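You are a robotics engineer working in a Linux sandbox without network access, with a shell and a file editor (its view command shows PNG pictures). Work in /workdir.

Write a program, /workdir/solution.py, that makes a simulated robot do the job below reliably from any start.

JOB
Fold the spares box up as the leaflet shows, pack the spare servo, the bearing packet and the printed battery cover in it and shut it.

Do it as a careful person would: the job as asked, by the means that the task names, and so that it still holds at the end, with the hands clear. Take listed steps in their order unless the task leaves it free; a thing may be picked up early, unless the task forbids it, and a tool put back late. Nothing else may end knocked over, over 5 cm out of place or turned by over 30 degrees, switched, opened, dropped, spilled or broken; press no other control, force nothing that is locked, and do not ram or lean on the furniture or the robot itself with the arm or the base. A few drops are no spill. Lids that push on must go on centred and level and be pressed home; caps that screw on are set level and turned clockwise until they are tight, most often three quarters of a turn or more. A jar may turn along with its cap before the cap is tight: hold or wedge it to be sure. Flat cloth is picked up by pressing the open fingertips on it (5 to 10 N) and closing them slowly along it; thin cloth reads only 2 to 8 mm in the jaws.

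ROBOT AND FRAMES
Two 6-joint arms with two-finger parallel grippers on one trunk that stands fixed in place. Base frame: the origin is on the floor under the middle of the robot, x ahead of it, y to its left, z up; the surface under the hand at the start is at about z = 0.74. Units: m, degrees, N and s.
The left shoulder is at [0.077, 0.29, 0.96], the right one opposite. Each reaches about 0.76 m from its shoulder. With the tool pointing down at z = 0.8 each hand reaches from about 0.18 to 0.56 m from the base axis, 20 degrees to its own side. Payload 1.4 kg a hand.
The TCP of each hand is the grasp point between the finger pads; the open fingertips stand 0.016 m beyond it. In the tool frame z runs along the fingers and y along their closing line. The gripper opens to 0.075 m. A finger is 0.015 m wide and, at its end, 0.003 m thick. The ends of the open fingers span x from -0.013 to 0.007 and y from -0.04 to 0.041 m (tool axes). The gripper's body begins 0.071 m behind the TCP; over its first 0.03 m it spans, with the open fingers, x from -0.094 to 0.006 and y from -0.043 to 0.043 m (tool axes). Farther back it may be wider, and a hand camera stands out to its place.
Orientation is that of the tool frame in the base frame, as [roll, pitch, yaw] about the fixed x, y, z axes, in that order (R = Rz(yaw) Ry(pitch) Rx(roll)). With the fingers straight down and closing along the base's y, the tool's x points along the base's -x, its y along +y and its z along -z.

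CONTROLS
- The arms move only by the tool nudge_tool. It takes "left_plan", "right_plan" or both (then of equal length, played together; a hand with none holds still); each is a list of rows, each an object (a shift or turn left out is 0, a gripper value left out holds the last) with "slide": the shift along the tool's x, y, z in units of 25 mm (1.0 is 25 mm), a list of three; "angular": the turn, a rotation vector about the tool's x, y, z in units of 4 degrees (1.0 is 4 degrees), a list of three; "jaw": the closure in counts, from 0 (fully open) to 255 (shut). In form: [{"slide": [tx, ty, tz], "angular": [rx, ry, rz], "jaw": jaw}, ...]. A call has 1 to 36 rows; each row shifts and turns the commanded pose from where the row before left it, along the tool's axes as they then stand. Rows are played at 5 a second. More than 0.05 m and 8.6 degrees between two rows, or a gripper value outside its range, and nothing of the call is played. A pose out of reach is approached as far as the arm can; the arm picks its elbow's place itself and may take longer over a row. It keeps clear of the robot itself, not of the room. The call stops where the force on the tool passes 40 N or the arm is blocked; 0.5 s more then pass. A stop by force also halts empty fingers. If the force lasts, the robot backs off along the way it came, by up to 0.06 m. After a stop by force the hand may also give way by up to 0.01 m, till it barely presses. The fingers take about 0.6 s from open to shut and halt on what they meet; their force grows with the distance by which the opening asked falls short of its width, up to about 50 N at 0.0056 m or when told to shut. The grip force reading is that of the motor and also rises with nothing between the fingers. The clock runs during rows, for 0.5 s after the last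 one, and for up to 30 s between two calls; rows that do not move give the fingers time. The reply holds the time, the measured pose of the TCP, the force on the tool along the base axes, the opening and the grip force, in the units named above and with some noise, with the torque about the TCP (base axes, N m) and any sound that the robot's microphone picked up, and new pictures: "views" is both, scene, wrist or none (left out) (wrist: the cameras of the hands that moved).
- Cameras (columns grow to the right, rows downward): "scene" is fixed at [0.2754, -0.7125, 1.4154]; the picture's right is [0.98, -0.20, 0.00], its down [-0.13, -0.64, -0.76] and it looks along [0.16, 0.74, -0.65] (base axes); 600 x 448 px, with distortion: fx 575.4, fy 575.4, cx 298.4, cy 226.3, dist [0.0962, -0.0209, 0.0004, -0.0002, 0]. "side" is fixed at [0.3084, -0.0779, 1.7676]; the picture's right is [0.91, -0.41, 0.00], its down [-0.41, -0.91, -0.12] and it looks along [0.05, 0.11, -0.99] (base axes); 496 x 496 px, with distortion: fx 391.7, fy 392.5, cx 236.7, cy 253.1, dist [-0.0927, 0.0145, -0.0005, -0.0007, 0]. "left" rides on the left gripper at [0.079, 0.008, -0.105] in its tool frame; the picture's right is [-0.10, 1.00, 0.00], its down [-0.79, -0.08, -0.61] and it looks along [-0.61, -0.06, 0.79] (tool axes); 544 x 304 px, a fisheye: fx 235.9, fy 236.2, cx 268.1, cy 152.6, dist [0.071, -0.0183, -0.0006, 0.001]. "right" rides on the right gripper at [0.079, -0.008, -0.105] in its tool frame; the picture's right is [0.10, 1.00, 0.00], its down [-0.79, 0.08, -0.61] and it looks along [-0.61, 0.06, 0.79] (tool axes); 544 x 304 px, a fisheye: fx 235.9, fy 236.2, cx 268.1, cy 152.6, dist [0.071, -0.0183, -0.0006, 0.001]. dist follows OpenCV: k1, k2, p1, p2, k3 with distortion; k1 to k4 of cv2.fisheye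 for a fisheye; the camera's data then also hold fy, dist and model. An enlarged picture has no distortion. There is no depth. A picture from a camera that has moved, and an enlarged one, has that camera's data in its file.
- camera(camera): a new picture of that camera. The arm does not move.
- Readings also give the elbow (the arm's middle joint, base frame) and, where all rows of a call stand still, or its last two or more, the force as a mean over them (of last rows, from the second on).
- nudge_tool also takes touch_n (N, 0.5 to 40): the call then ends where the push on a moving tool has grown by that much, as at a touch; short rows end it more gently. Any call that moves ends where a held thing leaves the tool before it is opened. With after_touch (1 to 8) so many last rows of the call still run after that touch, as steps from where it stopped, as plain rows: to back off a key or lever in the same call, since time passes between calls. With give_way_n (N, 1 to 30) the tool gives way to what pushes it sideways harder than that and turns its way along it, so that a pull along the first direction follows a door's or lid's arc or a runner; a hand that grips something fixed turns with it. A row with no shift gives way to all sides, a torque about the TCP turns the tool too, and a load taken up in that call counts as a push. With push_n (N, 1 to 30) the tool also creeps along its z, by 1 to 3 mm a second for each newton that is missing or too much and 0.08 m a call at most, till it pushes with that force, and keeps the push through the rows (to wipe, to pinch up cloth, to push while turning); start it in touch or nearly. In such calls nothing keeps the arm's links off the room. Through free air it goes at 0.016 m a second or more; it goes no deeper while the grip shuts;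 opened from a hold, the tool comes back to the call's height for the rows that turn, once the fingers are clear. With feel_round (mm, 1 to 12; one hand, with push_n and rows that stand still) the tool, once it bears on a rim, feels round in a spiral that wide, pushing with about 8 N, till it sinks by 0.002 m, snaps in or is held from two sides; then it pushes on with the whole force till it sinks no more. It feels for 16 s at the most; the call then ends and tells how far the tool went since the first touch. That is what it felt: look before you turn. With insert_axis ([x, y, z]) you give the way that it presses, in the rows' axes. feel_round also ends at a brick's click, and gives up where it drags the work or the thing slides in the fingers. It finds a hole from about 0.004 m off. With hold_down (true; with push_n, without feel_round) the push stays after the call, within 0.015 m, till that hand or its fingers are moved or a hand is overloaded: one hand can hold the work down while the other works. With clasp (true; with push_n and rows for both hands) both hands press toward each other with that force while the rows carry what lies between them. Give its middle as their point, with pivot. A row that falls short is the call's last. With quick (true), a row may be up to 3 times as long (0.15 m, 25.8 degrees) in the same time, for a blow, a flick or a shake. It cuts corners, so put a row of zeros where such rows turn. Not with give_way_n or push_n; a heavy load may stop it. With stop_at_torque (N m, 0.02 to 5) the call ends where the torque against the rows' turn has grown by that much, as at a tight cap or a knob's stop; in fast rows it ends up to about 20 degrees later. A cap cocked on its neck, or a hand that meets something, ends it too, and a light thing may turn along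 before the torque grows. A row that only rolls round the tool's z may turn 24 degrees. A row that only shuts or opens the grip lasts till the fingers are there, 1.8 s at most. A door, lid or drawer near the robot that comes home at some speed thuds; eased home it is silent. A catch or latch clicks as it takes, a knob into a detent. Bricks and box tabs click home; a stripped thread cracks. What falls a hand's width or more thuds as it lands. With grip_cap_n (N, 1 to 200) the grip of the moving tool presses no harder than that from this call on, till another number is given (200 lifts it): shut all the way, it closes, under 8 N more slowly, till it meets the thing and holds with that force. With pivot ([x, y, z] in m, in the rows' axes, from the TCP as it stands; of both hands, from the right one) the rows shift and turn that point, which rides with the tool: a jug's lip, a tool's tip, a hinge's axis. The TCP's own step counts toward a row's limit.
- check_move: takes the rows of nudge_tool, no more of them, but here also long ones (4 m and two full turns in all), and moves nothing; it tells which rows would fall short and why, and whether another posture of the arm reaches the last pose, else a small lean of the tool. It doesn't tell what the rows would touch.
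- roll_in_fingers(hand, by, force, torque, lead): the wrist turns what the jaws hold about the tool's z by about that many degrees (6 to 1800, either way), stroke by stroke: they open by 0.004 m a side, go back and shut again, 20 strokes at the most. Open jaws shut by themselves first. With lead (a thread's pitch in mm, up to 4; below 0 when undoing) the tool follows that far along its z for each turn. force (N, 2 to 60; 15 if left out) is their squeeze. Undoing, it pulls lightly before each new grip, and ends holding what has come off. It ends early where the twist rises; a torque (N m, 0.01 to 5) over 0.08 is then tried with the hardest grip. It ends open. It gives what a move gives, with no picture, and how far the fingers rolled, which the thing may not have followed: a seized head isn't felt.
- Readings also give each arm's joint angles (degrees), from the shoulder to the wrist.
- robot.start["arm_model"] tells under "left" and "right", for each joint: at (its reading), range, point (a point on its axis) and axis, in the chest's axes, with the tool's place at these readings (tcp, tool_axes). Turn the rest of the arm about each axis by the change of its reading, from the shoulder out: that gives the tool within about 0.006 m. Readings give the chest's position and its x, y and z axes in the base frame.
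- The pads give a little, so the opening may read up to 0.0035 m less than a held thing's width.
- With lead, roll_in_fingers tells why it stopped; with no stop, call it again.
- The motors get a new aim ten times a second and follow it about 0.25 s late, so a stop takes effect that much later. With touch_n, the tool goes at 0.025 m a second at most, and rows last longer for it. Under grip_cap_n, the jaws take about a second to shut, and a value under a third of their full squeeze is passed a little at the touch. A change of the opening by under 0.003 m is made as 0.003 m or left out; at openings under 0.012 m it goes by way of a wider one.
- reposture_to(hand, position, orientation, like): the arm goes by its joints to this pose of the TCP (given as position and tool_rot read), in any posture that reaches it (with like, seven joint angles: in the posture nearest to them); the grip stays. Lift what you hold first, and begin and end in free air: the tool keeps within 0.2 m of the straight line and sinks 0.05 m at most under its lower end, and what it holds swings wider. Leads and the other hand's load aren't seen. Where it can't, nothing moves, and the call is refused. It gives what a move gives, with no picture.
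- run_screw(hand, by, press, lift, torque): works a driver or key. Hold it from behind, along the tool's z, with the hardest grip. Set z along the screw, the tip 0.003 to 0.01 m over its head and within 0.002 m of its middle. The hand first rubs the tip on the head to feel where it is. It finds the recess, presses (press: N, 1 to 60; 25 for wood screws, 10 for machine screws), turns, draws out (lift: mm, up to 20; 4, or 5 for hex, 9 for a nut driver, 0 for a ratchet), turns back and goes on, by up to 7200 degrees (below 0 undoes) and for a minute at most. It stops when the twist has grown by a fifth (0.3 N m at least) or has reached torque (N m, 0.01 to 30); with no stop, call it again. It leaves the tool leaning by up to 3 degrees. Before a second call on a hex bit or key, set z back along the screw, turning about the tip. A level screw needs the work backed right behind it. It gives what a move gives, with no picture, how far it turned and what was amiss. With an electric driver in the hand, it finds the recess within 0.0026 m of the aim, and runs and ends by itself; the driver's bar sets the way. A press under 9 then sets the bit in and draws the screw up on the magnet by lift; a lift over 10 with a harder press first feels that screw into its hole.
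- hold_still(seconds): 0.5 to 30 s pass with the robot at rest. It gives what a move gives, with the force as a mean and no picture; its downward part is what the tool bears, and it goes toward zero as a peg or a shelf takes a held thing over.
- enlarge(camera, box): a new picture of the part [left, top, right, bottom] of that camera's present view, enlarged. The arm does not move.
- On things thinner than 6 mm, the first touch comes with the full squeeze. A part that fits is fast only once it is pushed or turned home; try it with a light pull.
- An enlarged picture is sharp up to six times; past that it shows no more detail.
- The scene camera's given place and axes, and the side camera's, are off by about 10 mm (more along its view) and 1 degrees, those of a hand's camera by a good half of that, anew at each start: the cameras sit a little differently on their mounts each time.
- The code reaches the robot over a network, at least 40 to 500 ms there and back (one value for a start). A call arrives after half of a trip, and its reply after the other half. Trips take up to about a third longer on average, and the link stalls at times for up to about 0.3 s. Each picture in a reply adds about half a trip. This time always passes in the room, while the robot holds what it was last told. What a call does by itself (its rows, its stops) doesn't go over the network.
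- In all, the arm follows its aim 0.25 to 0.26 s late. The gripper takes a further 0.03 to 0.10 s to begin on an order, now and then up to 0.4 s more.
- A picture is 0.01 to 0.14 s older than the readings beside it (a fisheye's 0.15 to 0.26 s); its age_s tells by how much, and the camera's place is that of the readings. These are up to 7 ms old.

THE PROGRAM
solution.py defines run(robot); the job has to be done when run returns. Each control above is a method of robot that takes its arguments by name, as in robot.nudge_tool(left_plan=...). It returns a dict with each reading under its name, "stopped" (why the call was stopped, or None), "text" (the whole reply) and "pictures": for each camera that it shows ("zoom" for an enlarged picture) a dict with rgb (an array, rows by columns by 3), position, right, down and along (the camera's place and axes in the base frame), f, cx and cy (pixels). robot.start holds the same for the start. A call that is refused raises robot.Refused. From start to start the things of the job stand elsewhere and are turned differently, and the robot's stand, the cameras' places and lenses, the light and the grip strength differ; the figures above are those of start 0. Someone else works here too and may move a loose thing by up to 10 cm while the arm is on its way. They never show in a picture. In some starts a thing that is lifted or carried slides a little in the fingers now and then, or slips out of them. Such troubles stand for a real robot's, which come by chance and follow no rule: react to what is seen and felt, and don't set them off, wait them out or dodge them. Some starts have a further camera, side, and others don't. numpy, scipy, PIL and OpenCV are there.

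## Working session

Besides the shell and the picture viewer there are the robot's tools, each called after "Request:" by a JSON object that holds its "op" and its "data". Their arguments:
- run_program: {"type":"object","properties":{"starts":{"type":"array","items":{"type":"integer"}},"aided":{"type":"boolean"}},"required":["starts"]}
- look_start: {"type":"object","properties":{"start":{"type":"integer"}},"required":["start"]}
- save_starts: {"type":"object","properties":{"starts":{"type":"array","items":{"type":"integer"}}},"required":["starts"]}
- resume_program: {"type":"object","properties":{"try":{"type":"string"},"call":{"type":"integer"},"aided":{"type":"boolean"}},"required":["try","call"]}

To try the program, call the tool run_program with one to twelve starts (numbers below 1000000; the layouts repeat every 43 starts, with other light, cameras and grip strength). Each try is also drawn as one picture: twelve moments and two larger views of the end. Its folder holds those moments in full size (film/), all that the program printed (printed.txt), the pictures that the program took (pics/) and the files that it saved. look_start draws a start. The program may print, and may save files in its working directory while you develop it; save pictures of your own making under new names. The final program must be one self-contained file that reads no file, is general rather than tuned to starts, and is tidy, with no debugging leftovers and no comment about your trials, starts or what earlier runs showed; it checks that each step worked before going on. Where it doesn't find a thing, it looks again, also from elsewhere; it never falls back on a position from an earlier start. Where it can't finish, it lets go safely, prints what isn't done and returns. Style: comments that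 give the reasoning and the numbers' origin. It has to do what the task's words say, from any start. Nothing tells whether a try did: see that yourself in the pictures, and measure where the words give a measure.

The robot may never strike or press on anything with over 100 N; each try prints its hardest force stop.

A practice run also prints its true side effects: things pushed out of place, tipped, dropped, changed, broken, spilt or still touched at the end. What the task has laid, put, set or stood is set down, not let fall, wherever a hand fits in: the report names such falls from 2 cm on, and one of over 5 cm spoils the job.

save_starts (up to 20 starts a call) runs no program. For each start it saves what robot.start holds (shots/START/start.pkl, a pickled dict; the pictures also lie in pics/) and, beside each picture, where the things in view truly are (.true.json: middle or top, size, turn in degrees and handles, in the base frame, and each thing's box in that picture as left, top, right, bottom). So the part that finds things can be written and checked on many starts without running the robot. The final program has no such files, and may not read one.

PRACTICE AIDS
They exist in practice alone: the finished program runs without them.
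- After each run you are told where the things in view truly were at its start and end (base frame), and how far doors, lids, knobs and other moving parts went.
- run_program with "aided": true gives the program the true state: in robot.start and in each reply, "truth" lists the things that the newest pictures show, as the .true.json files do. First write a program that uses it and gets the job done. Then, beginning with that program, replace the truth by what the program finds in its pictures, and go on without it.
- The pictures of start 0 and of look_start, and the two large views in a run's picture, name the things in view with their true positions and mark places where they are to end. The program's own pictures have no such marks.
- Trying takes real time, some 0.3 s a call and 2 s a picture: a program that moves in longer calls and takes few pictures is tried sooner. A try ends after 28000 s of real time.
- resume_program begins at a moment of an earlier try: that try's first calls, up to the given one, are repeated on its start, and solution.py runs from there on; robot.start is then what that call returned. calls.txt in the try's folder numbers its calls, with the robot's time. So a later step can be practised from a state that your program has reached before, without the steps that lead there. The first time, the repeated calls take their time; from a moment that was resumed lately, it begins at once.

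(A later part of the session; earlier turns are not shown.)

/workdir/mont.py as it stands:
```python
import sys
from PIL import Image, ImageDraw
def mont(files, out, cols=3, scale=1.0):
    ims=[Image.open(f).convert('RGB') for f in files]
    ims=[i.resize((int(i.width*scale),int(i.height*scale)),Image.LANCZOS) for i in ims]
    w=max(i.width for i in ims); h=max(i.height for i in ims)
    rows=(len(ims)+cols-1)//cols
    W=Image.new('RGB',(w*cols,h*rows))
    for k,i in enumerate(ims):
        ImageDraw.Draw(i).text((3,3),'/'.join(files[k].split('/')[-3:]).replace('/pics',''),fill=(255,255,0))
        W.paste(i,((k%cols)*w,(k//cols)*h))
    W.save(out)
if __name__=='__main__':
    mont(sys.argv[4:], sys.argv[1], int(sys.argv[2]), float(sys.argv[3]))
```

```bash
cd /workdir && sed -n '/== cal/,$p' runs/079_start136/log.txt | ./sq | head -80; echo ------; sed -n '/== cal/,$p' runs/079_start528/log.txt | ./sq | head -140
```

```text
== cal 22 t=65.8 [0 0 -1] [0 1 -1]
FAILED the servo was not found
real 173
------
== cal 22 t=71.2 [-1 1 -1] [1 0 -1]
25 cover [416 -201] 168 e[-2 -1]1
26 shift battery cover [416 -201.3] -> [428 -246] lean 0
29 grip |R[-6 -206 3] w44 F[0 0 2]
33 set down |R[-5 -253 3] w44 F[-1 0 0]
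38 cover [429 -247] 0 e[-1 -1]-0
41 servo [392 177] 157 e[3 4]5
41 draw servo [392 176.8] -> [392 150]
48 pressed |L[66 168 16] w0 F[0 0 7]
49 slid db[9 -20 4] |L[66 165 17] lag[3 -6 3] w0 F[-2 3 7]
53 servo [392 157] 157 e[3 3]5
56 servo [391 159] 150 e[2 5]-2
57 shift servo [390.8 158.8] -> [404 60] lean 0 db[9 -20 4]
60 grip db[9 -20 4] |L[67 170 0] lag[3 -3 5] w40 F[0 0 2]
64 set down db[9 -20 4] |L[50 70 3] w40 F[1 -1 2]
FAILED the servo was not found
real 259
```

```bash
cd /workdir && cat src/d_job.py
```

```text
# --------------------------------------------------------------------- items

class Packer(Worker):
    """Finds, shifts and packs the items."""

    def arm_for(self, M):
        return self.left if M[1, 3] > self.line else self.right

    def room_for(self, item):
        """The cells in which nothing stands but this item."""
        others = [outline for other in self.items if other is not item for outline in other.outlines(other.pose)]
        return self.unblocked & ~BENCH.grow(BENCH.draw(others), 4)

    def grip_on(self, M, turn, lean=0):
        """The pose of the nearer hand on an item that lies at M, its wrist least rolled."""
        facing = self.arm_for(M).facing(M[:3, 3])
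        yaw = (yaw_of(M) + turn - facing + 90) % 180 - 90 + facing
        return pose(Rz(yaw) @ Ry(-lean) @ DOWN, (*M[:2, 3], TABLE + 5 + lean / 10))

    def finger_places(self, item, M, turn):
        """What the fingers, 16 mm wider than the item, take up at the height of its top."""
        return [laid(self.grip_on(M, turn), oblong(28, 7, -7, s * (item.widths[turn] / 2 + 11))) for s in (1, -1)]

    def meets_card(self, grip, width):
        """Whether a hand would come within 8 mm of a raised panel; sizes as in hand_solids."""
        rims = np.concatenate([apply(inv(grip) @ self.box @ M, RIM_POINT[RIM_OWNER == k])
                               for k, M in enumerate(fold(self.angles).values())])
        x, y, up = rims[:, 0], np.abs(rims[:, 1]), -rims[:, 2]
        fingers = (x > -14 - 0.9 * up) & (x < 14) & (y < np.minimum(width / 2 + 19 + 0.3 * up, 60))
        return np.any((up > 12) & np.where(up < 75, fingers, (np.abs(x) < 108) & (y < 60)))

    def can_grip(self, arm, item, turn, lean=0):
        grip = self.grip_on(item.pose, turn, lean)
        return item.misses < 2 and not BENCH.meets(~self.room_for(item), self.finger_places(item, item.pose, turn)) \
            and not self.meets_card(grip, item.widths[turn]) and self.reaches(arm, grip)

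    def pointing(self, arm, points, back=0):
        """Poses, as upright as the arm allows, whose fingers point at the points from `back` mm.
        A steep hand near the table is rolled, or its camera would touch down first. Close to the
        stand only a hand that is square to it fits."""
        for margin, tilt, yaw in product((9, 0), (0, 15, -15, 28, -28, 38, 48, 56), (arm.facing(points[0]), 0)):
            R = Rz(yaw) @ Ry(-tilt) @ Rz(90 * arm.side * (tilt > 30 and not back)) @ DOWN
            poses = [pose(R, point - R[:, 2] * back) for point in points]
            if all(self.reaches(arm, M, margin) for M in poses):
                return poses
        raise Stopped('out of reach')

    def find(self, item):
        """Looks at an item from close by, and all over the table where it is not seen there.
        Returns the arm that is to handle it."""
        for ahead in (0, 50, -30, None):
            arm = self.arm_for(item.pose)
            self.park(self.other(arm))
            pictures = self.view_from({arm: self.pointing(arm, [item.pose[:3, 3]], 125)[0]})
            near = self.table & (np.linalg.norm(BENCH.points - item.pose[:2, 3], axis=2) < 150)
            if not locate(item, self.mark_card(pictures), near, 0.5):
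                if ahead is not None:
                    locate(item, self.mark_card(self.survey(ahead)), self.table)
            elif arm is self.arm_for(item.pose) or self.is_packed(item):
                self.told(item)
                return arm
        raise Failed(f'the {item.name} was not found')

    def card_cells(self):
        """The cells over which some part of the box stands."""
        return BENCH.draw([laid(self.box @ M, PANELS[name][3]) for name, M in fold(self.angles).items()])

    def spot(self, arm, item, yaws, regions, nearest=240, farthest=450, slid_past=None):
        """A near pose to which an item can be carried, or slid past the given cells, in a straight
        line and from which it can be taken up again, or None. Each region is worth a detour of
        60 mm over the next.

        Nearer than x = 240 a turned hand meets the stand; 450 mm is an upright hand's reach."""
        slid = slid_past is not None
        taken = BENCH.grow(~self.room_for(item), 6 * slid)
        grips = BENCH.draw([place for other in self.items if other is not item
                            for place in self.finger_places(other, other.pose, other.turn)])
        here = item.outlines(item.pose)[0]
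        blocked = ~BENCH.grow(self.unblocked | BENCH.draw([here]), 12)
        if slid:
            blocked |= BENCH.grow(slid_past | ~self.room_for(item), 4) & ~BENCH.grow(BENCH.draw([here]), 8)
        handy = (np.linalg.norm(BENCH.points - arm.points[0, :2], axis=2) < farthest) \
            & (np.linalg.norm(BENCH.points - item.pose[:2, 3], axis=2) > 25 * slid)
        choices = []
        # An item lands up to 10 mm off its goal, so a place with that to spare is worth 80 mm.
        for (rank, region), (spare, detour) in product(enumerate(regions), ((10, 0), (0, 80))):
            barred = BENCH.grow(taken | grips | ~self.table, 4) | BENCH.grow(~region, 4 + spare)
            free = handy & (BENCH.points[..., 0] > nearest + 2 * spare) & ~BENCH.grow(barred, 15)
            for place in BENCH.points[::2, ::2][free[::2, ::2]]:
                choices.append((np.linalg.norm(place - item.pose[:2, 3]) + 60 * rank + detour, place, barred))
        for (_, place, barred), yaw in product(sorted(choices, key=lambda choice: choice[0]), yaws):
            M = on_table(*place, yaw)
            if self.arm_for(M) is arm and not BENCH.meets(barred, item.outlines(M)) \
                    and not BENCH.meets(taken, self.finger_places(item, M, item.turn)) \
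                    and not BENCH.meets(blocked, [np.r_[here, item.outlines(M)[0]]]) \
                    and not any(self.meets_card(self.grip_on(M, turn), width) for turn, width in item.widths.items()):
                return M
        return None

    def draw(self, arm, item, regions):
        """Slides an item that can't be gripped where it lies, under a fingertip, to where it can.
        It might push the card along, so it crosses that only if need be, and only while flat."""
        card, flat = self.card_cells(), max(self.angles.values()) < 25
        item.misses = 0
        for farthest, cells in ((450, card), (510, card), (640, card), (510, card & (not flat))):
            goal = self.spot(arm, item, [yaw_of(item.pose)], [*regions, self.table], 240, farthest, cells)
            if goal is not None:
                self.note(f'draw {item.name} {item.pose[:2, 3]} -> {goal[:2, 3]}')
                ahead = np.clip(192 - item.pose[0, 3], 0, 12)    # no fingertip gets nearer than x = 180
                ends = [apply(M, (0, 0, item.size[2])) + (ahead, 0, 0) for M in (item.pose, goal)]
                self.slide({arm: self.pointing(arm, np.linspace(*ends, 5))}, press=7, pull=1.2)
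                item.pose = goal
                return

    def take(self, arm, item, turn, lean=0):
        """Grips an item. That counts as a miss until the item has been set down again."""
        grip = self.grip_on(item.pose, turn, lean)
        item.misses += 1
        self.travel({arm: [Way(raised(grip, z), item.widths[turn] + 16) for z in (70, 30)]}, rest=1, grip_cap_n=200)
        self.move({arm: [grip]}, step=5, rest=1)
        self.move({arm: [Way(width=0)]}, rest=5, grip_cap_n=15)
        self.note('grip', arm)
        if arm.width < 15:
            raise Stopped('the grip has missed')

    def bring(self, arm, item, goal, height):
        """Carries a held item to the hand's goal, over things `height` mm high, and sets it down."""
        first, last = (pose(M[:3, :3], (*M[:2, 3], TABLE + height + 15)) for M in (arm.aim, goal))
        legs = [(first, 12), *((goal @ pose(p=(0, 0, -back)), step)
                               for back, step in ((last[2, 3] - goal[2, 3], 20), (12, 8), (0, 3)))]
        # Half way the hand faces straight out, so that the wrist never turns the long way round.
        if np.linalg.norm(gap(first, last)[3:]) > 100 or arm.solve(last, arm.aim_q)[0][5] * arm.aim_q[5] < -2500:
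            between = (first[:3, 3] + last[:3, 3]) / 2
            legs.insert(1, (pose(Rz(arm.facing(between)) @ DOWN, between), 20))
        passed = [(arm.aim, 4)]
        try:
            for M, step in legs:
                self.move({arm: [M]}, step=step, rest=1)
                passed.append((M, step))
        except Stopped:
            with suppress(Stopped):      # what is still held is put back the way it came
                for M, step in reversed(passed):
                    if arm.width > 15:
                        self.move({arm: [M]}, step=step, rest=1)
            raise
        self.note('set down', arm)
        self.move({arm: [Way(width=arm.width + 7)]}, rest=3)
        self.move({arm: [goal @ pose(p=(0, 0, -90))]}, step=12)
        item.misses = 0

    def shift(self, item, *regions):
        """Moves an item to the nearest place in the regions. A leaning hand reaches farther."""
        arm = self.find(item)
        if self.is_packed(item):
            return
        for lean, turn in product((0, 12, 24, 34), item.widths):
            if self.can_grip(arm, item, turn, lean):
                goal = self.spot(arm, item, (0, 90), regions, 240 + 3 * lean)
                if goal is None:
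                    return
                self.note(f'shift {item.name} {item.pose[:2, 3]} -> {goal[:2, 3]} lean {lean}')
                self.take(arm, item, turn, lean)
                self.bring(arm, item, self.grip_on(goal, turn, lean), 19)
                item.pose = goal
                break
        else:
            self.draw(arm, item, regions)
        self.find(item)

    def pack(self, item):
        """Lays an item into the box. Beside a wall the hand leans 10 degrees, to clear it."""
        arm = self.find(item)
        if self.is_packed(item):
            return
        if not self.can_grip(arm, item, item.turn):
            return self.shift(item, ~self.needed)
        self.take(arm, item, item.turn)
        lean = 10 * np.sign(item.slot)
        R = Rx(lean) @ Rz(-item.turn * arm.side) @ DOWN
        self.bring(arm, item, self.box @ tips(3, item.slot, 6 + 0.4 * abs(lean), R), 64)
        item.pose = self.box @ pose(p=(3, item.slot, 0))
        self.find(item)


# ----------------------------------------------------------------------- job

class Job(Folder, Packer):

    def safely(self, step):
        """Runs a step and, if a move in it is stopped, draws the hands back."""
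        try:
            step()
        except Stopped:
            self.back_off()

    def attempt(self, what, done, action, check=None, tries=3):
        """Repeats an action, and the look that checks it, till it is done."""
        for _ in range(tries):
            if done():
                return
            self.safely(action)
            if check:
                self.safely(check)
        if not done():
            raise Failed(what)

    def choose_line(self):
        """Maps the table and chooses the y along which the box is folded: the hands need 160 mm
        on each side of it, and the items 70 mm more."""
        pictures, missing = [], self.items
        around = np.linalg.norm(BENCH.points - self.box[:2, 3], axis=2) < 360
        for ahead in (0, 50, -30):
            pictures += self.mark_card(self.survey(ahead))
            missing = [item for item in self.items if not locate(item, pictures, around, 0.62)]
            if not missing:
                break
        else:
            raise Failed(f'the {missing[0].name} was not found')
        self.table = free_table(pictures, self.box, self.items)
        x, y = np.moveaxis(BENCH.points, 2, 0)
        taken = y[~self.table & (x > 330) & (x < 560)]
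        self.line = min(range(-80, 21, 5), key=lambda line: np.sum(np.abs(taken - line + 4) < 226) + abs(line))
        beside = np.abs(y[0] - self.line) < 220
        edge = np.percentile(x[:, 0][self.table[:, beside].argmax(0)], 70)
        self.table &= x > edge - 6       # the blank may overhang the table's front edge
        self.unblocked = self.table | (x < edge + 12)
        # The card's own sweep, the fingers at the sides and wings, and the hand under the flap.
        self.needed = BENCH.draw([oblong(*size, x, self.line + v) for *size, x, v in (
            (550, 292, 385, 0), (60, 320, 347, 0), (50, 300, 485, 0), (150, 205, 555, -102))])

    def clear(self, area, *regions):
        """Moves the items that are in an area into one of the regions; True if there were any."""

        def out(item):
            outlines = item.outlines(item.pose)
            return self.is_packed(item) or not BENCH.meets(area, outlines) \
                or any(not BENCH.meets(~region, outlines) for region in regions)

        in_the_way = [item for item in self.items if not out(item)]
        for item in in_the_way:
            self.attempt(f'the {item.name} is in the way', lambda: out(item), lambda: self.shift(item, *regions), tries=5)
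        if in_the_way:
            self.park()
            self.look()
        return bool(in_the_way)

    def place_box(self, x, yaw=0):
        """Brings the box onto the line, turned by yaw, with no item in the way."""
        goal = on_table(x, self.line, yaw)

        def placed():
            off = gap(self.box, goal)
            roofed = self.angles['back'] + self.angles['lid'] > 105      # the lid is in the hand's way
            return roofed or abs(off[0]) < 10 and abs(off[1]) < 14 and abs(off[5]) < 4

        def slide():
            if max(self.angles['left side'], self.angles['right side']) > 60:
                return self.carry(goal)
            # Items in the blank's path are moved aside or, for want of room, ride on its middle.
            path = BENCH.grow(BENCH.draw([outline for M in route(self.box, goal) for outline in blank_outlines(M)]), 5)
            deck = BENCH.draw([laid(self.box, oblong(250, 170, 105))])
            self.clear(path, ~path & ~self.needed, ~path, deck)
            riders = {item: inv(self.box) @ item.pose for item in self.items if BENCH.meets(deck, item.outlines(item.pose))}
            self.drag(route(self.box, goal))
            for item, M in riders.items():
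                item.pose = self.box @ M

        self.attempt('the box could not be put straight', placed, slide, self.look, 4)
        self.clear(self.needed, ~self.needed)

    def crease(self, x, action, least, expected, u=0, yaw=0):
        """Folds with the box at x till the creases stand at {name: least degrees}. The action
        is expected to leave {name: degrees}; all of those are then measured."""

        def act():
            self.place_box(x, yaw)
            action()
            self.angles.update(expected)

        self.attempt(f'the {" and ".join(least)} did not stay folded',
                     lambda: all(self.angles[name] >= angle for name, angle in least.items()),
                     act, lambda: self.look(*expected, u=u), 4)

    def fold_box(self):
        left, right = self.arms
        for arm in (right, left):
            side, front, back = (f'{arm.name} {part}' for part in ('side', 'front ear', 'back ear'))
            self.crease(335, lambda: self.fold_side(arm), {side: 74}, {side: 84, front: -30, back: -30})
        self.save('sides')
        for arm, end, action in ((left, 'back', self.fold_back_ear), (right, 'back', self.fold_back_ear),
                                 (right, 'front', self.fold_front_ear), (left, 'front', self.fold_front_ear)):
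            ear = f'{arm.name} {end} ear'
            self.crease(335 if end == 'back' else 374, lambda: action(arm), {ear: 78}, {ear: 89, arm.name + ' side': 80})
        self.save('ears')
        self.crease(378, self.crease_front, {'front': 22}, {'front': 35, 'left side': 84, 'right side': 84}, -40)
        self.save('tipped')
        self.crease(378, lambda: self.roll_front(right), {'front': 80, 'inner': 70},
                    {'front': 90, 'top': 90, 'inner': 90, 'left side': 90, 'right side': 90}, -20)
        for arm in self.arms:
            if self.clicks < 2:          # each of the two tabs clicks as it goes home
                self.safely(lambda: self.seat_tabs(arm))
                self.park(arm)
        self.save('front')
        # Flap and wings are creased while the lid still lies on the table, which backs it.
        # The lid points to the middle between the shoulders, so that both hands reach its wings.
        yaw = -self.line / 9
        swept = [oblong(380, 215, 100), oblong(130, 300, 175), oblong(150, 205, 260, -102)]
        self.needed = BENCH.draw([laid(on_table(295, self.line, yaw), outline) for outline in swept])
        self.clear(self.needed, ~self.needed)
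        self.crease(295, lambda: self.crease_flap(right), {'flap': 30}, {'flap': 50}, 170, yaw)
        self.save('flap')
        for arm in (right, left):
            wing = arm.name + ' wing'
            self.crease(295, lambda: self.fold_wing(arm), {wing: 84}, {wing: 94}, 150, yaw)
            with suppress(Failed):       # under 89 degrees it is likely to land on its side wall
                self.crease(295, lambda: self.fold_wing(arm), {wing: 90}, {wing: 94}, 150, yaw)
        self.save('wings')
        # The box is now narrow and may come nearer to the middle, where both hands reach into it.
        self.line -= np.clip(self.line, -40, 40)
        self.needed = BENCH.draw([oblong(450, 210, 425, self.line)]) | BENCH.grow(self.card_cells(), 20)
        # Far items are fetched now, before the lid stands in the arm's way.
        far = np.min([np.linalg.norm(BENCH.points - arm.points[0, :2], axis=2) for arm in self.arms], 0) > 560
        self.clear(self.needed | far, ~self.needed & ~far)
        self.crease(378, self.crease_back, {'back': 22}, {'back': 30}, 60)
        self.save('open')

    def pack_box(self):

        def check():
            self.park()
            self.look('back', u=20)

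        for item in self.items:
            self.attempt(f'the {item.name} is not in the box', lambda: self.is_packed(item),
                         lambda: self.pack(item), check, 8)
        self.save('packed')

    def shut_box(self):

        def shut():
            self.swing_lid(self.right)
            self.tuck_flap(self.left)

        self.crease(378, shut, {'back': 80, 'lid': 80}, {'back': 88, 'lid': 91, 'flap': 85})
        self.save('shut')
```

```bash
cd /workdir && cat src/b2_table.py; ls runs/079_start136 runs/079_start136/pics runs/079_start528/pics
```

```text
# -------------------------------------------------------- what lies on the table

class Grid:
    """Square cells over a part of the table; rows run along x and columns along y."""

    def __init__(self, centre, half, cell):
        self.cell, self.origin = cell, vec(centre) - half
        self.shape = tuple((2 * np.broadcast_to(half, 2) / cell).astype(int) + 1)
        self.points = np.moveaxis(np.indices(self.shape), 0, 2) * cell + self.origin

    def room(self, height):
        return np.dstack([self.points, np.full(self.shape, TABLE + height)])

    def draw(self, outlines):
        """The cells within any of the convex outlines."""
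        mask = np.zeros(self.shape, np.uint8)
        for outline in outlines:
            cells = (vec(outline)[:, :2] - self.origin)[:, ::-1] / self.cell
            cv2.fillConvexPoly(mask, cv2.convexHull((cells * 16).round().astype(np.int32)), 1, shift=4)
        return mask > 0

    def meets(self, mask, outlines):
        return (self.draw(outlines) & mask).any()

    def grow(self, mask, by):
        return cv2.distanceTransform((~mask).astype(np.uint8), cv2.DIST_L2, 5) <= by / self.cell

    def match(self, evidence, template):
        """The best score of a template that is centred on its own origin, and where that is."""
        scores = cv2.matchTemplate(evidence.astype(np.float32), template.astype(np.float32), cv2.TM_CCORR)
        i = np.unravel_index(scores.argmax(), scores.shape)
        return scores[i] / np.abs(template).sum(), self.origin + (i + vec(template.shape) // 2) * self.cell


def oblong(length, width, u=0, v=0):
    return [(u + a * length / 2, v + b * width / 2) for a, b in ((1, 1), (1, -1), (-1, -1), (-1, 1))]


def laid(M, outline, height=0):
    return apply(M, [(*p, height) for p in outline])


def blank_outlines(box):
    return [laid(box, panel[3]) for panel in PANELS.values()]


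def match_blank(pictures, near, reach, turn):
    """The flat blank's pose, within reach mm and turn degrees of `near`, and a score up to 1."""
    grid, own = Grid(near[:2, 3], 310 + reach, 4), Grid((0, 0), 308, 4)
    evidence = np.zeros(grid.shape)
    for picture in pictures:
        warmth, green, bright, _ = np.moveaxis(picture.seen(grid.room(CARD)), 2, 0)
        known = (bright > 70) & (np.abs(green) < 0.08) & (np.abs(warmth - 0.07) < 0.2)
        if known.sum() > 500:
            # Only tan card and grey table are left; the light's cast shifts both alike.
            middle = np.mean(np.percentile(warmth[known], (10, 95)))
            evidence += np.clip((warmth - middle) / 0.04, -1, 1) * known
    found = []
    for yaw in yaw_of(near) + np.arange(-turn, turn + 1, 2):
        card = own.grow(own.draw(blank_outlines(pose(Rz(yaw)))), 0)
        rim = card & own.grow(~card, 30)
        score, place = grid.match(np.clip(evidence, -1, 1), rim * 1.0 - (own.grow(card, 24) & ~card))
        found.append((score, *place, yaw))
    score, *place = max(found)
    return on_table(*place), score


class Item:
    """A thing to pack: a coloured block whose length lies along its own x."""

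    def __init__(self, name, size, hues, saturation, widths, slot, label=None, tabs=None, pales=False):
        self.name, self.size, self.hues, self.saturation = name, size, hues, saturation
        self.label, self.tabs, self.pales = label, tabs, pales
        self.widths, self.turn, self.slot = widths, max(widths), slot
        self.pose = None
        self.misses = 0                  # grips that have failed where it now lies

    def outlines(self, M):
        return [laid(M, outline) for outline in (oblong(*self.size[:2]), self.tabs) if outline]

    def evidence(self, picture, grid):
        """+1 where the cells have the item's colour, -1 where not, 0 where they are hidden."""
        points = grid.room(self.size[2])
        hue, saturation, value = picture.hsv(points)
        own = ((hue - self.hues[0]) % 360 < self.hues[1] - self.hues[0]) \
            & (saturation > self.saturation) & (value > 0.14)
        if self.pales:
            # Blur and glare turn orange to tan, and shade turns tan card to a dark orange.
            own = np.where(grid.grow(picture.shows_card(points), 8), own & (value > picture.level),
                           own | (np.abs(hue - 32) < 20) & (saturation > np.where(value > 0.9, 0.1, 0.27)) & (value > 0.3))
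        if not self.label:               # close over print and slots
            own = ~grid.grow(~grid.grow(own, 6), 6)
        return np.where(own, 1.0, -1.0 * (value > 0.14))

    def template(self, yaw, eye, grid):
        """How it looks in the plane of its top, from a camera at `eye` beside and above it."""
        M, height = pose(Rz(yaw)), self.size[2]

        def sunk(points, depth):
            return points + (eye - points) * depth / (eye[2] - height + depth)

        top = laid(M, oblong(*self.size[:2]))
        shape = grid.draw([np.r_[top, sunk(top, height)]]
                          + ([np.r_[sunk(laid(M, self.tabs), 2), sunk(laid(M, self.tabs), height - 2)]]
                             if self.tabs else []))
        label = grid.draw([laid(M, self.label)] if self.label else [])
        return 2.0 * (shape & ~label) - grid.grow(shape, 7)

    def match(self, picture, near, reach):
        """The best score (1 is perfect) and pose within reach mm of a point."""
        eye = picture.pose[:3, 3] - (*near, TABLE)
        best = (-1, near, 0)
        for cell, yaws in ((2, np.arange(0, 360 if self.label else 180, 10)), (0.8, np.arange(-6, 7, 1.5))):
            grid, own = Grid(best[1], 64 + reach, cell), Grid((0, 0), 64, cell)
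            evidence = self.evidence(picture, grid)
            best = max(((*grid.match(evidence, self.template(yaw, eye, own)), yaw) for yaw in best[2] + yaws),
                       key=lambda found: found[0])
            reach = 4
        return best[0], on_table(*best[1], best[2])

    def search(self, picture, allowed):
        """Scores and poses of all patches of about its colour and size."""
        own = BENCH.grow((self.evidence(picture, BENCH) > 0) & allowed, 3).astype(np.uint8)
        _, _, stats, centres = cv2.connectedComponentsWithStats(own)
        share = stats[:, cv2.CC_STAT_AREA] * BENCH.cell ** 2 / np.prod(self.size[:2])
        return [self.match(picture, BENCH.origin + centre[::-1] * BENCH.cell, 16)
                for centre in centres[(share > 0.5) & (share < 3.5)]]


def list_items():
    """Sizes and colours as measured in the hand cameras' pictures, and each one's width in the
    jaws by the hand's turn against it. They lie side by side in the box, at v = slot; the middle
    one goes in held by its ends (turn 90), where the fingers have room."""
    return [Item('battery cover', (72, 44, 18), (-15, 11), 0.5, {0: 44}, -47),
            Item('servo', (41, 36, 20), (200, 245), 0.4, {0: 40}, 48, oblong(35, 19, 0, -4.5), oblong(54, 3, 0, 7.5)),
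            Item('bearing packet', (56, 38, 18), (14, 30), 0.52, {0: 38, 90: 56}, 0, pales=True)]


BENCH = Grid((460, 0), vec(320, 480), 3)     # all of the table that the hands can reach


def locate(item, pictures, allowed, least=0.55):
    """Gives an item the pose within the allowed cells that fits best; False if none fits well."""
    found = [(score - np.linalg.norm(picture.pose[:3, 3] - M[:3, 3]) / 2000, M)
             for picture in pictures for score, M in item.search(picture, allowed) if score > least]
    if found:                            # among good fits the nearest camera's is the most exact
        _, item.pose = max(found, key=lambda f: f[0])
    return bool(found)


def free_table(pictures, box, items):
    """The cells of bare table around the flat blank, counting it and the items as bare.

    The table is plain grey: any edge or colour belongs to a thing or to the table's rim."""
    card = BENCH.grow(BENCH.draw(blank_outlines(box)), 9)
    feet = [foot for item in items for foot in item.outlines(item.pose)]
    busy, weights = np.zeros(BENCH.shape), np.zeros(BENCH.shape)
    for picture in pictures:
        eye = picture.pose[:3, 3]
        _, saturation, value = picture.hsv(BENCH.room(0))
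        shapes = [np.r_[foot, eye + (foot - eye) * (eye[2] - TABLE) / (eye[2] - TABLE - 20)] for foot in feet]
        known = ~BENCH.grow(value < 0.06, 9) & ~card & ~BENCH.grow(BENCH.draw(shapes), 18)
        steep = np.hypot(*np.gradient(cv2.GaussianBlur(np.log(value + 0.05), (0, 0), 0.7)))
        weight = known * (np.linalg.norm(BENCH.room(0) - eye, axis=2) / 300) ** -5
        busy += weight * np.maximum(steep / 0.045, saturation / 0.27)
        weights += weight
    busy = busy > weights
    # Specks under 300 mm2 are shadows' edges.
    _, labels, stats, _ = cv2.connectedComponentsWithStats(busy.astype(np.uint8))
    busy &= stats[labels, cv2.CC_STAT_AREA] * BENCH.cell ** 2 > 300
    # Gaps under 24 mm are closed, so that the inside of a tray does not count as table.
    labels = cv2.connectedComponents((~BENCH.grow(busy, 12)).astype(np.uint8), connectivity=4)[1]
    return BENCH.grow(labels == np.bincount(labels[card]).argmax(), 10)
runs/079_start136:
calls.txt
ck_cal.pkl
dump.pkl
film
film.png
log.txt
pics
printed.txt
solution.py

runs/079_start136/pics:
000_left.json
000_left.png
000_right.json
000_right.png
000_scene.json
000_scene.png
000_side.json
000_side.png
001_left.json
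001_left.png
001_right.json
001_right.png
002_left.json
002_left.png
002_right.json
002_right.png
003_left.json
003_left.png
003_right.json
003_right.png
005_left.json
005_left.png
006_left.json
006_left.png
008_left.json
008_left.png
009_left.json
009_left.png
011_left.json
011_left.png
012_left.json
012_left.png
016_right.json
016_right.png
018_right.json
018_right.png
019_right.json
019_right.png
021_right.json
021_right.png
022_right.json
022_right.png
024_right.json
024_right.png
028_left.json
028_left.png
028_right.json
028_right.png
030_left.json
030_left.png
030_right.json
030_right.png
031_left.json
031_left.png
031_right.json
031_right.png
036_left.json
036_left.png
037_left.json
037_left.png
037_right.json
037_right.png
038_left.json
038_left.png
038_right.json
038_right.png
040_left.json
040_left.png
040_right.json
040_right.png
044_left.json
044_left.png
046_left.json
046_left.png
046_right.json
046_right.png
047_left.json
047_left.png
047_right.json
047_right.png
048_left.json
048_left.png
048_right.json
048_right.png
053_left.json
053_left.png
054_left.json
054_left.png
054_right.json
054_right.png
056_left.json
056_left.png
056_right.json
056_right.png
057_left.json
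057_left.png
057_right.json
057_right.png
062_left.json
062_left.png

runs/079_start528/pics:
000_left.json
000_left.png
000_right.json
000_right.png
000_scene.json
000_scene.png
000_side.json
000_side.png
001_left.json
001_left.png
001_right.json
001_right.png
002_left.json
002_left.png
002_right.json
002_right.png
003_left.json
003_left.png
003_right.json
003_right.png
005_left.json
005_left.png
006_left.json
006_left.png
008_left.json
008_left.png
009_left.json
009_left.png
011_left.json
011_left.png
012_left.json
012_left.png
016_right.json
016_right.png
018_right.json
018_right.png
019_right.json
019_right.png
021_right.json
021_right.png
022_right.json
022_right.png
024_right.json
024_right.png
028_left.json
028_left.png
028_right.json
028_right.png
030_left.json
030_left.png
030_right.json
030_right.png
031_left.json
031_left.png
031_right.json
031_right.png
035_right.json
035_right.png
052_right.json
052_right.png
055_left.json
055_left.png
070_left.json
070_left.png
073_left.json
073_left.png
089_left.json
089_left.png
090_left.json
090_left.png
090_right.json
090_right.png
091_left.json
091_left.png
091_right.json
091_right.png
093_left.json
093_left.png
093_right.json
093_right.png
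096_left.json
096_left.png
097_left.json
097_left.png
097_right.json
097_right.png
099_left.json
099_left.png
099_right.json
099_right.png
100_left.json
100_left.png
100_right.json
100_right.png
103_left.json
103_left.png
105_left.json
105_left.png
105_right.json
105_right.png
106_left.json
106_left.png
106_right.json
106_right.png
107_left.json
107_left.png
107_right.json
107_right.png
111_left.json
111_left.png
```

```bash
cd /workdir && cat src/b_vision.py
```

```text
# ------------------------------------------------------------- the box's shape
# Box frame: origin on the table under the middle of the base, u towards the lid, v to the
# left, z up. The outlines were measured in rectified pictures of the flat blank.

CARD = 1.6


def both_halves(half):
    return half + [(u, -v) for u, v in half[::-1]]


def list_panels():
    """name: (parent, a point of the crease, its axis, outline); parents come first."""
    panels = {
        'base': (None, None, None, both_halves([(-62, 86), (62, 86)])),
        'front': ('base', (-62, 0), (0, 1, 0), both_halves([(-116, 87), (-62, 87)])),
        'top': ('front', (-116, 0), (0, 1, 0), both_halves([(-121, 83.7), (-116, 83.7)])),
        'inner': ('top', (-121, 0), (0, 1, 0), both_halves(
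            [(-173.5, 30), (-175.3, 32), (-175.3, 63), (-173.5, 65), (-173.5, 81), (-121, 83.7)])),
        'back': ('base', (62, 0), (0, -1, 0), both_halves([(62, 86), (116, 86)])),
        'lid': ('back', (116, 0), (0, -1, 0), both_halves([(116, 82.7), (232.5, 82.7)])),
        'flap': ('lid', (232.5, 0), (0, -1, 0), both_halves([(232.5, 78), (279, 66.5)])),
    }
    ear = [(59.7, 88), (59.7, 138.5), (99.5, 138.5), (119, 128.5), (119, 88)]
    wing = [(121, 82.4), (122.5, 93), (128, 102), (138, 111), (152, 120), (172, 129.5),
            (209.5, 129.5), (227, 82.4)]
    for name, s in (('left', 1), ('right', -1)):
        side = [(-59.7, 86 * s), (-59.7, 140 * s), (59.7, 140 * s), (59.7, 86 * s)]
        panels[name + ' side'] = ('base', (0, 86 * s), (s, 0, 0), side)
        for end, e in (('front', -1), ('back', 1)):
            panels[f'{name} {end} ear'] = (name + ' side', (59.7 * e, 0), (0, -e, 0),
                                           [(u * e, v * s) for u, v in ear])
        panels[name + ' wing'] = ('lid', (0, 82.4 * s), (s, 0, 0), [(u, v * s) for u, v in wing])
    return panels


PANELS = list_panels()


def fold(angles):
    """Each panel's pose in the box frame, given the creases' angles (flat if left out)."""
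    poses = {'base': np.eye(4)}
    for name, (parent, point, axis, _) in PANELS.items():
        if parent:
            poses[name] = poses[parent] @ about((*point, CARD / 2), rot(vec(axis) * angles.get(name, 0)))
    return poses


def inside(outline, points):
    """Which of the points (..., 2) lie within an outline."""
    x, y = points[..., 0], points[..., 1]
    odd = np.zeros(x.shape, bool)
    for (x0, y0), (x1, y1) in zip(outline, outline[1:] + outline[:1]):
        if y0 != y1:
            odd ^= ((y0 > y) != (y1 > y)) & (x < x0 + (y - y0) * (x1 - x0) / (y1 - y0))
    return odd


def list_rims(spacing=5.0):
    """Points along all panels' rims: their panel's number, flat place and outward normal."""
    owner, points, normals = [], [], []
    for k, (_, _, _, outline) in enumerate(PANELS.values()):
        for a, b in zip(vec(outline), np.roll(vec(outline), -1, 0)):
            length = np.linalg.norm(b - a)
            if length < 9:
                continue
            normal = vec(a[1] - b[1], b[0] - a[0]) / length
            if inside(outline, (a + b) / 2 + normal):
                normal = -normal
            for t in np.linspace(3, length - 3, int(length / spacing)) / length:
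                owner.append(k)
                points.append((*(a + t * (b - a)), CARD / 2))
                normals.append((*normal, 0))
    return np.array(owner), vec(points), vec(normals)


RIM_OWNER, RIM_POINT, RIM_NORMAL = list_rims()


def covered(panel_poses, rays):
    """Which rays (..., 3) from a camera meet the card; the poses are in the camera's frame."""
    hit = np.zeros(rays.shape[:-1], bool)
    for name, M in panel_poses.items():
        eye, d = inv(M)[:3, 3], rays @ M[:3, :3]
        t = (CARD / 2 - eye[2]) / np.where(np.abs(d[..., 2]) < 1e-9, 1e-9, d[..., 2])
        hit |= (t > 0) & inside(PANELS[name][3], eye[:2] + t[..., None] * d[..., :2])
    return hit


# ------------------------------------------------------------------ pictures

def hand_solids(width):
    """Corners of the two fingers and of the gripper's body, in the fingertip frame. A finger
    is a triangular plate, straight on the camera's side, that thickens towards its root."""
    fingers = [vec([(x, s * (width / 2 + y), -z) for z, thick in ((0, 3), (27, 7), (70, 25), (87, 25))
                    for x in (6, -6 - 0.9 * z) for y in (0, thick)]) for s in (1, -1)]
    body = vec([(x, y, z) for x in (6, -94) for y in (-47, -20, 20, 47) for z in (-83, -110)])
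    return [*fingers, body]


class Picture:
    """A picture with its lens and pose, and per pixel: warmth, greenness, brightness, R - B."""

    def __init__(self, data, arm=None):
        self.rgb, self.arm = data['rgb'], arm
        self.panels = {}                 # the box's panels in the room, where they are known
        self.focal = vec(data['f'], data.get('fy', data['f']))
        self.centre = vec(data['cx'], data['cy'])
        self.dist, self.fisheye = data.get('dist'), data.get('model') == 'fisheye'
        axes = Rotation.from_matrix(vec(data['right'], data['down'], data['along']).T).as_matrix()
        self.pose = pose(axes, vec(data['position']) * 1e3)
        self.hand = np.zeros(self.rgb.shape[:2], np.float32)
        if arm:
            self.q, self.reading = arm.q, arm.reading
            self.nominal = inv(arm.reading) @ self.pose
            self.pose = self.pose_with(arm.offset, arm.mount)
            self.hand = self.own_hand(arm.width)
        r, g, b = np.moveaxis(self.rgb.astype(np.float32), 2, 0)
        total = r + g + b + 20
        self.colour = np.dstack([(r - b) / total, (2 * g - r - b) / total, total / 3, r - b])
        self.level = np.median(self.rgb.max(2)[self.hand == 0]) / 255

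    def pose_with(self, offset, mount):
        return self.arm.corrected(self.q, self.reading, offset) @ self.nominal @ mount

    def own_hand(self, width):
        """The pixels that the camera's own gripper covers, with 5 pixels to spare."""
        mask = np.zeros(self.rgb.shape[:2], np.uint8)
        for solid in hand_solids(width)[:3]:
            pixels = self.pixels(apply(inv(self.nominal @ self.arm.mount), solid))
            cv2.fillConvexPoly(mask, cv2.convexHull(pixels.round().astype(np.int32)), 1)
        return cv2.dilate(mask, np.ones((11, 11))).astype(np.float32)

    def bend(self, a):
        """The lens's radial law, of the angle (fisheye) or its tangent."""
        d, a2 = self.dist, np.minimum(a * a, 2.2)
        if d is None:
            return a
        if self.fisheye:
            return a * (1 + a2 * (d[0] + a2 * (d[1] + a2 * (d[2] + a2 * d[3]))))
        return a * (1 + a2 * (d[0] + a2 * (d[1] + a2 * d[4])))

    def pixels(self, X):
        """Pixels of points given in the camera's frame."""
        r = np.maximum(np.hypot(X[..., 0], X[..., 1]), 1e-9)
        a = np.arctan2(r, X[..., 2]) if self.fisheye else r / np.maximum(X[..., 2], 1e-3)
        return X[..., :2] * (self.bend(a) / r)[..., None] * self.focal + self.centre

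    def rays(self, pixels):
        """Unit rays, in the camera's frame, through pixels."""
        xy = (pixels - self.centre) / self.focal
        r = np.maximum(np.linalg.norm(xy, axis=-1), 1e-9)
        a = r
        for _ in range(5):
            a = a * r / self.bend(a)
        a = a if self.fisheye else np.arctan(a)
        return np.concatenate([xy * (np.sin(a) / r)[..., None], np.cos(a)[..., None]], -1)

    def at(self, pixels, image=None):
        """The colour figures at an (n, m, 2) array of pixels; zero outside the picture."""
        p = np.clip(pixels, -9, 9999).astype(np.float32)
        return cv2.remap(self.colour if image is None else image, p[..., 0], p[..., 1], cv2.INTER_LINEAR)

    def seen(self, points):
        """The colour figures at an (n, m, 3) array of points of the room."""
        return self.at(self.pixels(apply(inv(self.pose), points)))

    def shows_card(self, points):
        """Which of the points lie in line with a part of the box."""
        view = inv(self.pose)
        return covered({name: view @ M for name, M in self.panels.items()}, apply(view, points))

    def hsv(self, points):
        """Hue (degrees), saturation and value (0 to 1) at such an array; 0 where it is hidden."""
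        pixels = self.pixels(apply(inv(self.pose), points))
        rgb = self.at(pixels, self.rgb) * (self.at(pixels, 1 - self.hand) > 0.99)[..., None]
        return np.moveaxis(cv2.cvtColor(rgb.astype(np.float32) / 255, cv2.COLOR_RGB2HSV), 2, 0)


def cardness(colour, card):
    """0 to 1: how much a colour is like the card's (warmth, greenness)."""
    off = ((colour[..., 0] - card[0]) / 0.06) ** 4 + ((colour[..., 1] - card[1]) / 0.06) ** 4
    return np.exp(-0.5 * off) * np.clip((colour[..., 2] - 30) / 20, 0, 1)


def rims_in_camera(box, angles):
    """The rim points on the faces that a camera sees, their normals, and the panels' poses."""
    poses = {name: box @ M for name, M in fold(angles).items()}
    M = vec(list(poses.values()))[RIM_OWNER]
    X = np.einsum('nij,nj->ni', M[:, :3, :3], RIM_POINT) + M[:, :3, 3]
    face = M[:, :3, 2] * -np.sign(np.sum(M[:, :3, 2] * X, 1))[:, None]
    return X + face * CARD / 2, np.einsum('nij,nj->ni', M[:, :3, :3], RIM_NORMAL), face, poses


def card_colour(picture, box, angles):
    """The card's colour in this picture: the median of the tan pixels just inside its rims."""
    X, out, _, _ = rims_in_camera(box, angles)
    c = picture.at(picture.pixels(np.stack([X - 10 * out, X - 25 * out]))).reshape(-1, 4)
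    c = c[(c[:, 2] > 55) & (c[:, 0] > 0.05) & (c[:, 0] < 0.3) & (np.abs(c[:, 1]) < 0.08)]
    return np.median(c[:, :2], 0) if len(c) > 20 else vec(0.15, 0.01)


def find_edges(picture, box, angles, card, reach):
    """Looks across the box's expected outline, reach pixels each way, for the step from card
    to grey. Returns the rim points' numbers, the pixels found and the normals there."""
    X, out, face, poses = rims_in_camera(box, angles)
    p = picture.pixels(X)
    along = picture.pixels(X + np.cross(face, out)) - p
    n = along[:, ::-1] * (-1, 1) / (np.linalg.norm(along, axis=1)[:, None] + 1e-9)
    n *= np.sign(np.sum((picture.pixels(X + out) - p) * n, 1))[:, None]
    beyond = picture.rays(p[:, None] + n[:, None] * vec(3, 6)[:, None])
    k = np.nonzero((X[:, 2] > 20) & ~covered(poses, beyond).any(1))[0]
    if not len(k):
        return k, p[k], n[k]
    s = np.arange(-reach - 4, reach + 4.1, 0.5)
    colour = picture.at(p[k, None] + s[:, None] * n[k, None])
    middle = np.arange(8, len(s) - 8)

    def mean(a, first, last):
        return np.mean([a[:, middle + i] for i in range(first, last)], 0)

    like = cardness(colour, card)
    warmth = mean(colour[..., 0], 4, 9)
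    # Fingers (dark) and the items (coloured) hide the card: their rims are not its edges.
    grey = (mean(colour[..., 2], 4, 9) > 0.5 * mean(colour[..., 2], -7, -2)) \
        & (warmth < card[0] - 0.07) & (warmth > -0.2)
    slope = mean(colour[..., 3], -2, 0) - mean(colour[..., 3], 1, 3)
    score = slope * grey * (mean(like, -7, -2) - mean(like, 3, 8) > 0.55)
    score *= 1 - 0.3 * np.abs(s[middle]) / reach
    near = np.clip(score.argmax(1)[:, None] + np.arange(-3, 4), 0, len(middle) - 1)
    weight = np.take_along_axis(slope, near, 1)
    weight = np.maximum(weight - 0.4 * weight.max(1)[:, None], 0) + 1e-6
    shift = np.sum(weight * s[middle][near], 1) / weight.sum(1)
    found = score.max(1) > 3
    return k[found], (p[k] + shift[:, None] * n[k])[found], n[k][found]


def edge_misses(picture, box, angles, edges):
    k, found, n = edges
    return np.sum((picture.pixels(rims_in_camera(box, angles)[0][k]) - found) * n, 1)


def camera_from_blank(picture, box):
    """Where the camera truly was, judged by the flat blank's outline alone; None if unclear."""
    first = inv(picture.pose) @ match_blank([picture], box, 60, 10)[0]
    card, x = card_colour(picture, first, {}), np.zeros(6)
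    for reach in (30, 16, 8, 4, 3):
        edges = find_edges(picture, twist(x) @ first, {}, card, reach)
        if len(edges[0]) < 60:
            return None
        x = least_squares(lambda x: np.r_[edge_misses(picture, twist(x) @ first, {}, edges),
                                          x / vec(60, 60, 60, 15, 15, 15)],
                          x, loss='cauchy', f_scale=max(reach / 6, 0.5)).x
    misses = np.abs(edge_misses(picture, twist(x) @ first, {}, edges))
    return box @ inv(twist(x) @ first) if np.percentile(misses, 75) < 0.6 else None


# The open fingers' outermost corners as the hand's camera sees them, in the fingertip frame.
CORNERS = vec((5.9, -39.8, 0), (5.9, 39.8, 0))


def find_fingertips(pictures):
    """Pixels of the two black fingertips, in the median of several pictures of one hand."""
    grey = np.median([p.colour[..., 2] for p in pictures], 0)
    found = []
    for u, v in pictures[0].pixels(apply(inv(pictures[0].nominal), CORNERS)).astype(int):
        window = cv2.resize(grey[v - 32:v + 44, u - 32:u + 32], None, fx=4, fy=4,
                            interpolation=cv2.INTER_CUBIC)
        dark = window < (np.percentile(window, 5) + np.median(window[:32])) / 2
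        labels = cv2.connectedComponents(dark.astype(np.uint8))[1]
        finger = labels == np.bincount(labels[-1], dark[-1]).argmax()
        top = np.argmax(finger.sum(1) >= 6)
        column = np.nonzero(finger[top + 8:top + 16])[1].mean()
        found.append((column / 4 - 0.4 + u - 32, top / 4 - 0.5 + v - 32))
    return vec(found)


def calibrate(pictures, box):
    """Fits each arm's joint offsets and camera mount, and the blank's place, to pictures of
    the flat blank. Returns the blank's pose and the share of the pictures that agree."""
    arms = list(dict.fromkeys(p.arm for p in pictures))
    own = {arm: [p for p in pictures if p.arm is arm] for arm in arms}
    tips = {arm: find_fingertips(own[arm]) for arm in arms}
    views = [(p, camera_from_blank(p, box)) for p in pictures]
    views = [(p, inv(box) @ camera) for p, camera in views if camera is not None]

    def parts(x):
        return ({arm: (x[12 * i:12 * i + 6], twist(x[12 * i + 6:12 * i + 12]))
                 for i, arm in enumerate(arms)}, box @ twist([x[-3], x[-2], 0, 0, 0, x[-1]]))

    def view_misses(x):
        errors, blank = parts(x)
        to_tip = {arm: inv(own[arm][0].nominal @ errors[arm][1]) for arm in arms}
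        # The arms repeat a pose to about 1.2 mm and 0.25 degrees.
        return vec([gap(p.pose_with(*errors[p.arm]) @ to_tip[p.arm], blank @ camera @ to_tip[p.arm])
                    for p, camera in views]) / vec(1.2, 1.2, 1.2, 0.25, 0.25, 0.25)

    def misses(x):
        errors, _ = parts(x)
        fingers = [own[arm][0].pixels(apply(inv(own[arm][0].nominal @ errors[arm][1]), CORNERS))
                   - tips[arm] for arm in arms]
        # Expected sizes, from the task's figures: joints 2.5 degrees, mount 6 mm and 0.5 degrees.
        prior = x[:-3] / np.tile([2.5] * 6 + [6] * 3 + [0.5] * 3, len(arms))
        return np.r_[view_misses(x).ravel(), np.ravel(fingers) / 0.5, prior, x[-3:] / 100]

    if any(sum(p.arm is arm for p, _ in views) < 3 for arm in arms):
        return box, 0.0
    x = least_squares(misses, np.zeros(12 * len(arms) + 3), loss='soft_l1').x
    errors, blank = parts(x)
    for arm in arms:
        arm.calibrate(*errors[arm])
    for p in pictures:
        p.pose = p.pose_with(*errors[p.arm])
    return blank, np.sum(np.abs(view_misses(x)).max(1) < 4) / len(pictures)
```

```bash
cd /workdir && python3 mont.py /tmp/a.png 3 1 runs/079_start136/pics/{028_left,030_left,031_left,036_left,037_left,038_left,040_left,044_left,062_left}.png && python3 mont.py /tmp/b.png 3 1 runs/079_start528/pics/{055_left,070_left,073_left,089_left,090_left,091_left,093_left,096_left,103_left}.png; cat runs/079_start136/calls.txt | cut -c1-120 | tail -30
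```

```text
18 49.0 s nudge_tool
19 49.8 s reposture_to
20 61.0 s nudge_tool
21 63.5 s nudge_tool
22 65.8 s nudge_tool
23 68.2 s nudge_tool
24 68.3 s check_move
25 68.4 s check_move
26 70.8 s nudge_tool
27 73.1 s nudge_tool
28 75.6 s nudge_tool
29 77.9 s nudge_tool
30 79.0 s nudge_tool
31 79.1 s check_move
32 79.1 s check_move
33 81.5 s nudge_tool
34 83.8 s nudge_tool
35 85.9 s nudge_tool
36 88.5 s nudge_tool
37 89.5 s nudge_tool
38 89.6 s check_move
39 89.6 s check_move
40 92.0 s nudge_tool
41 94.5 s nudge_tool
42 97.2 s nudge_tool
43 99.3 s nudge_tool
44 100.4 s nudge_tool
45 100.5 s check_move
46 100.5 s check_move
47 103.0 s nudge_tool
```

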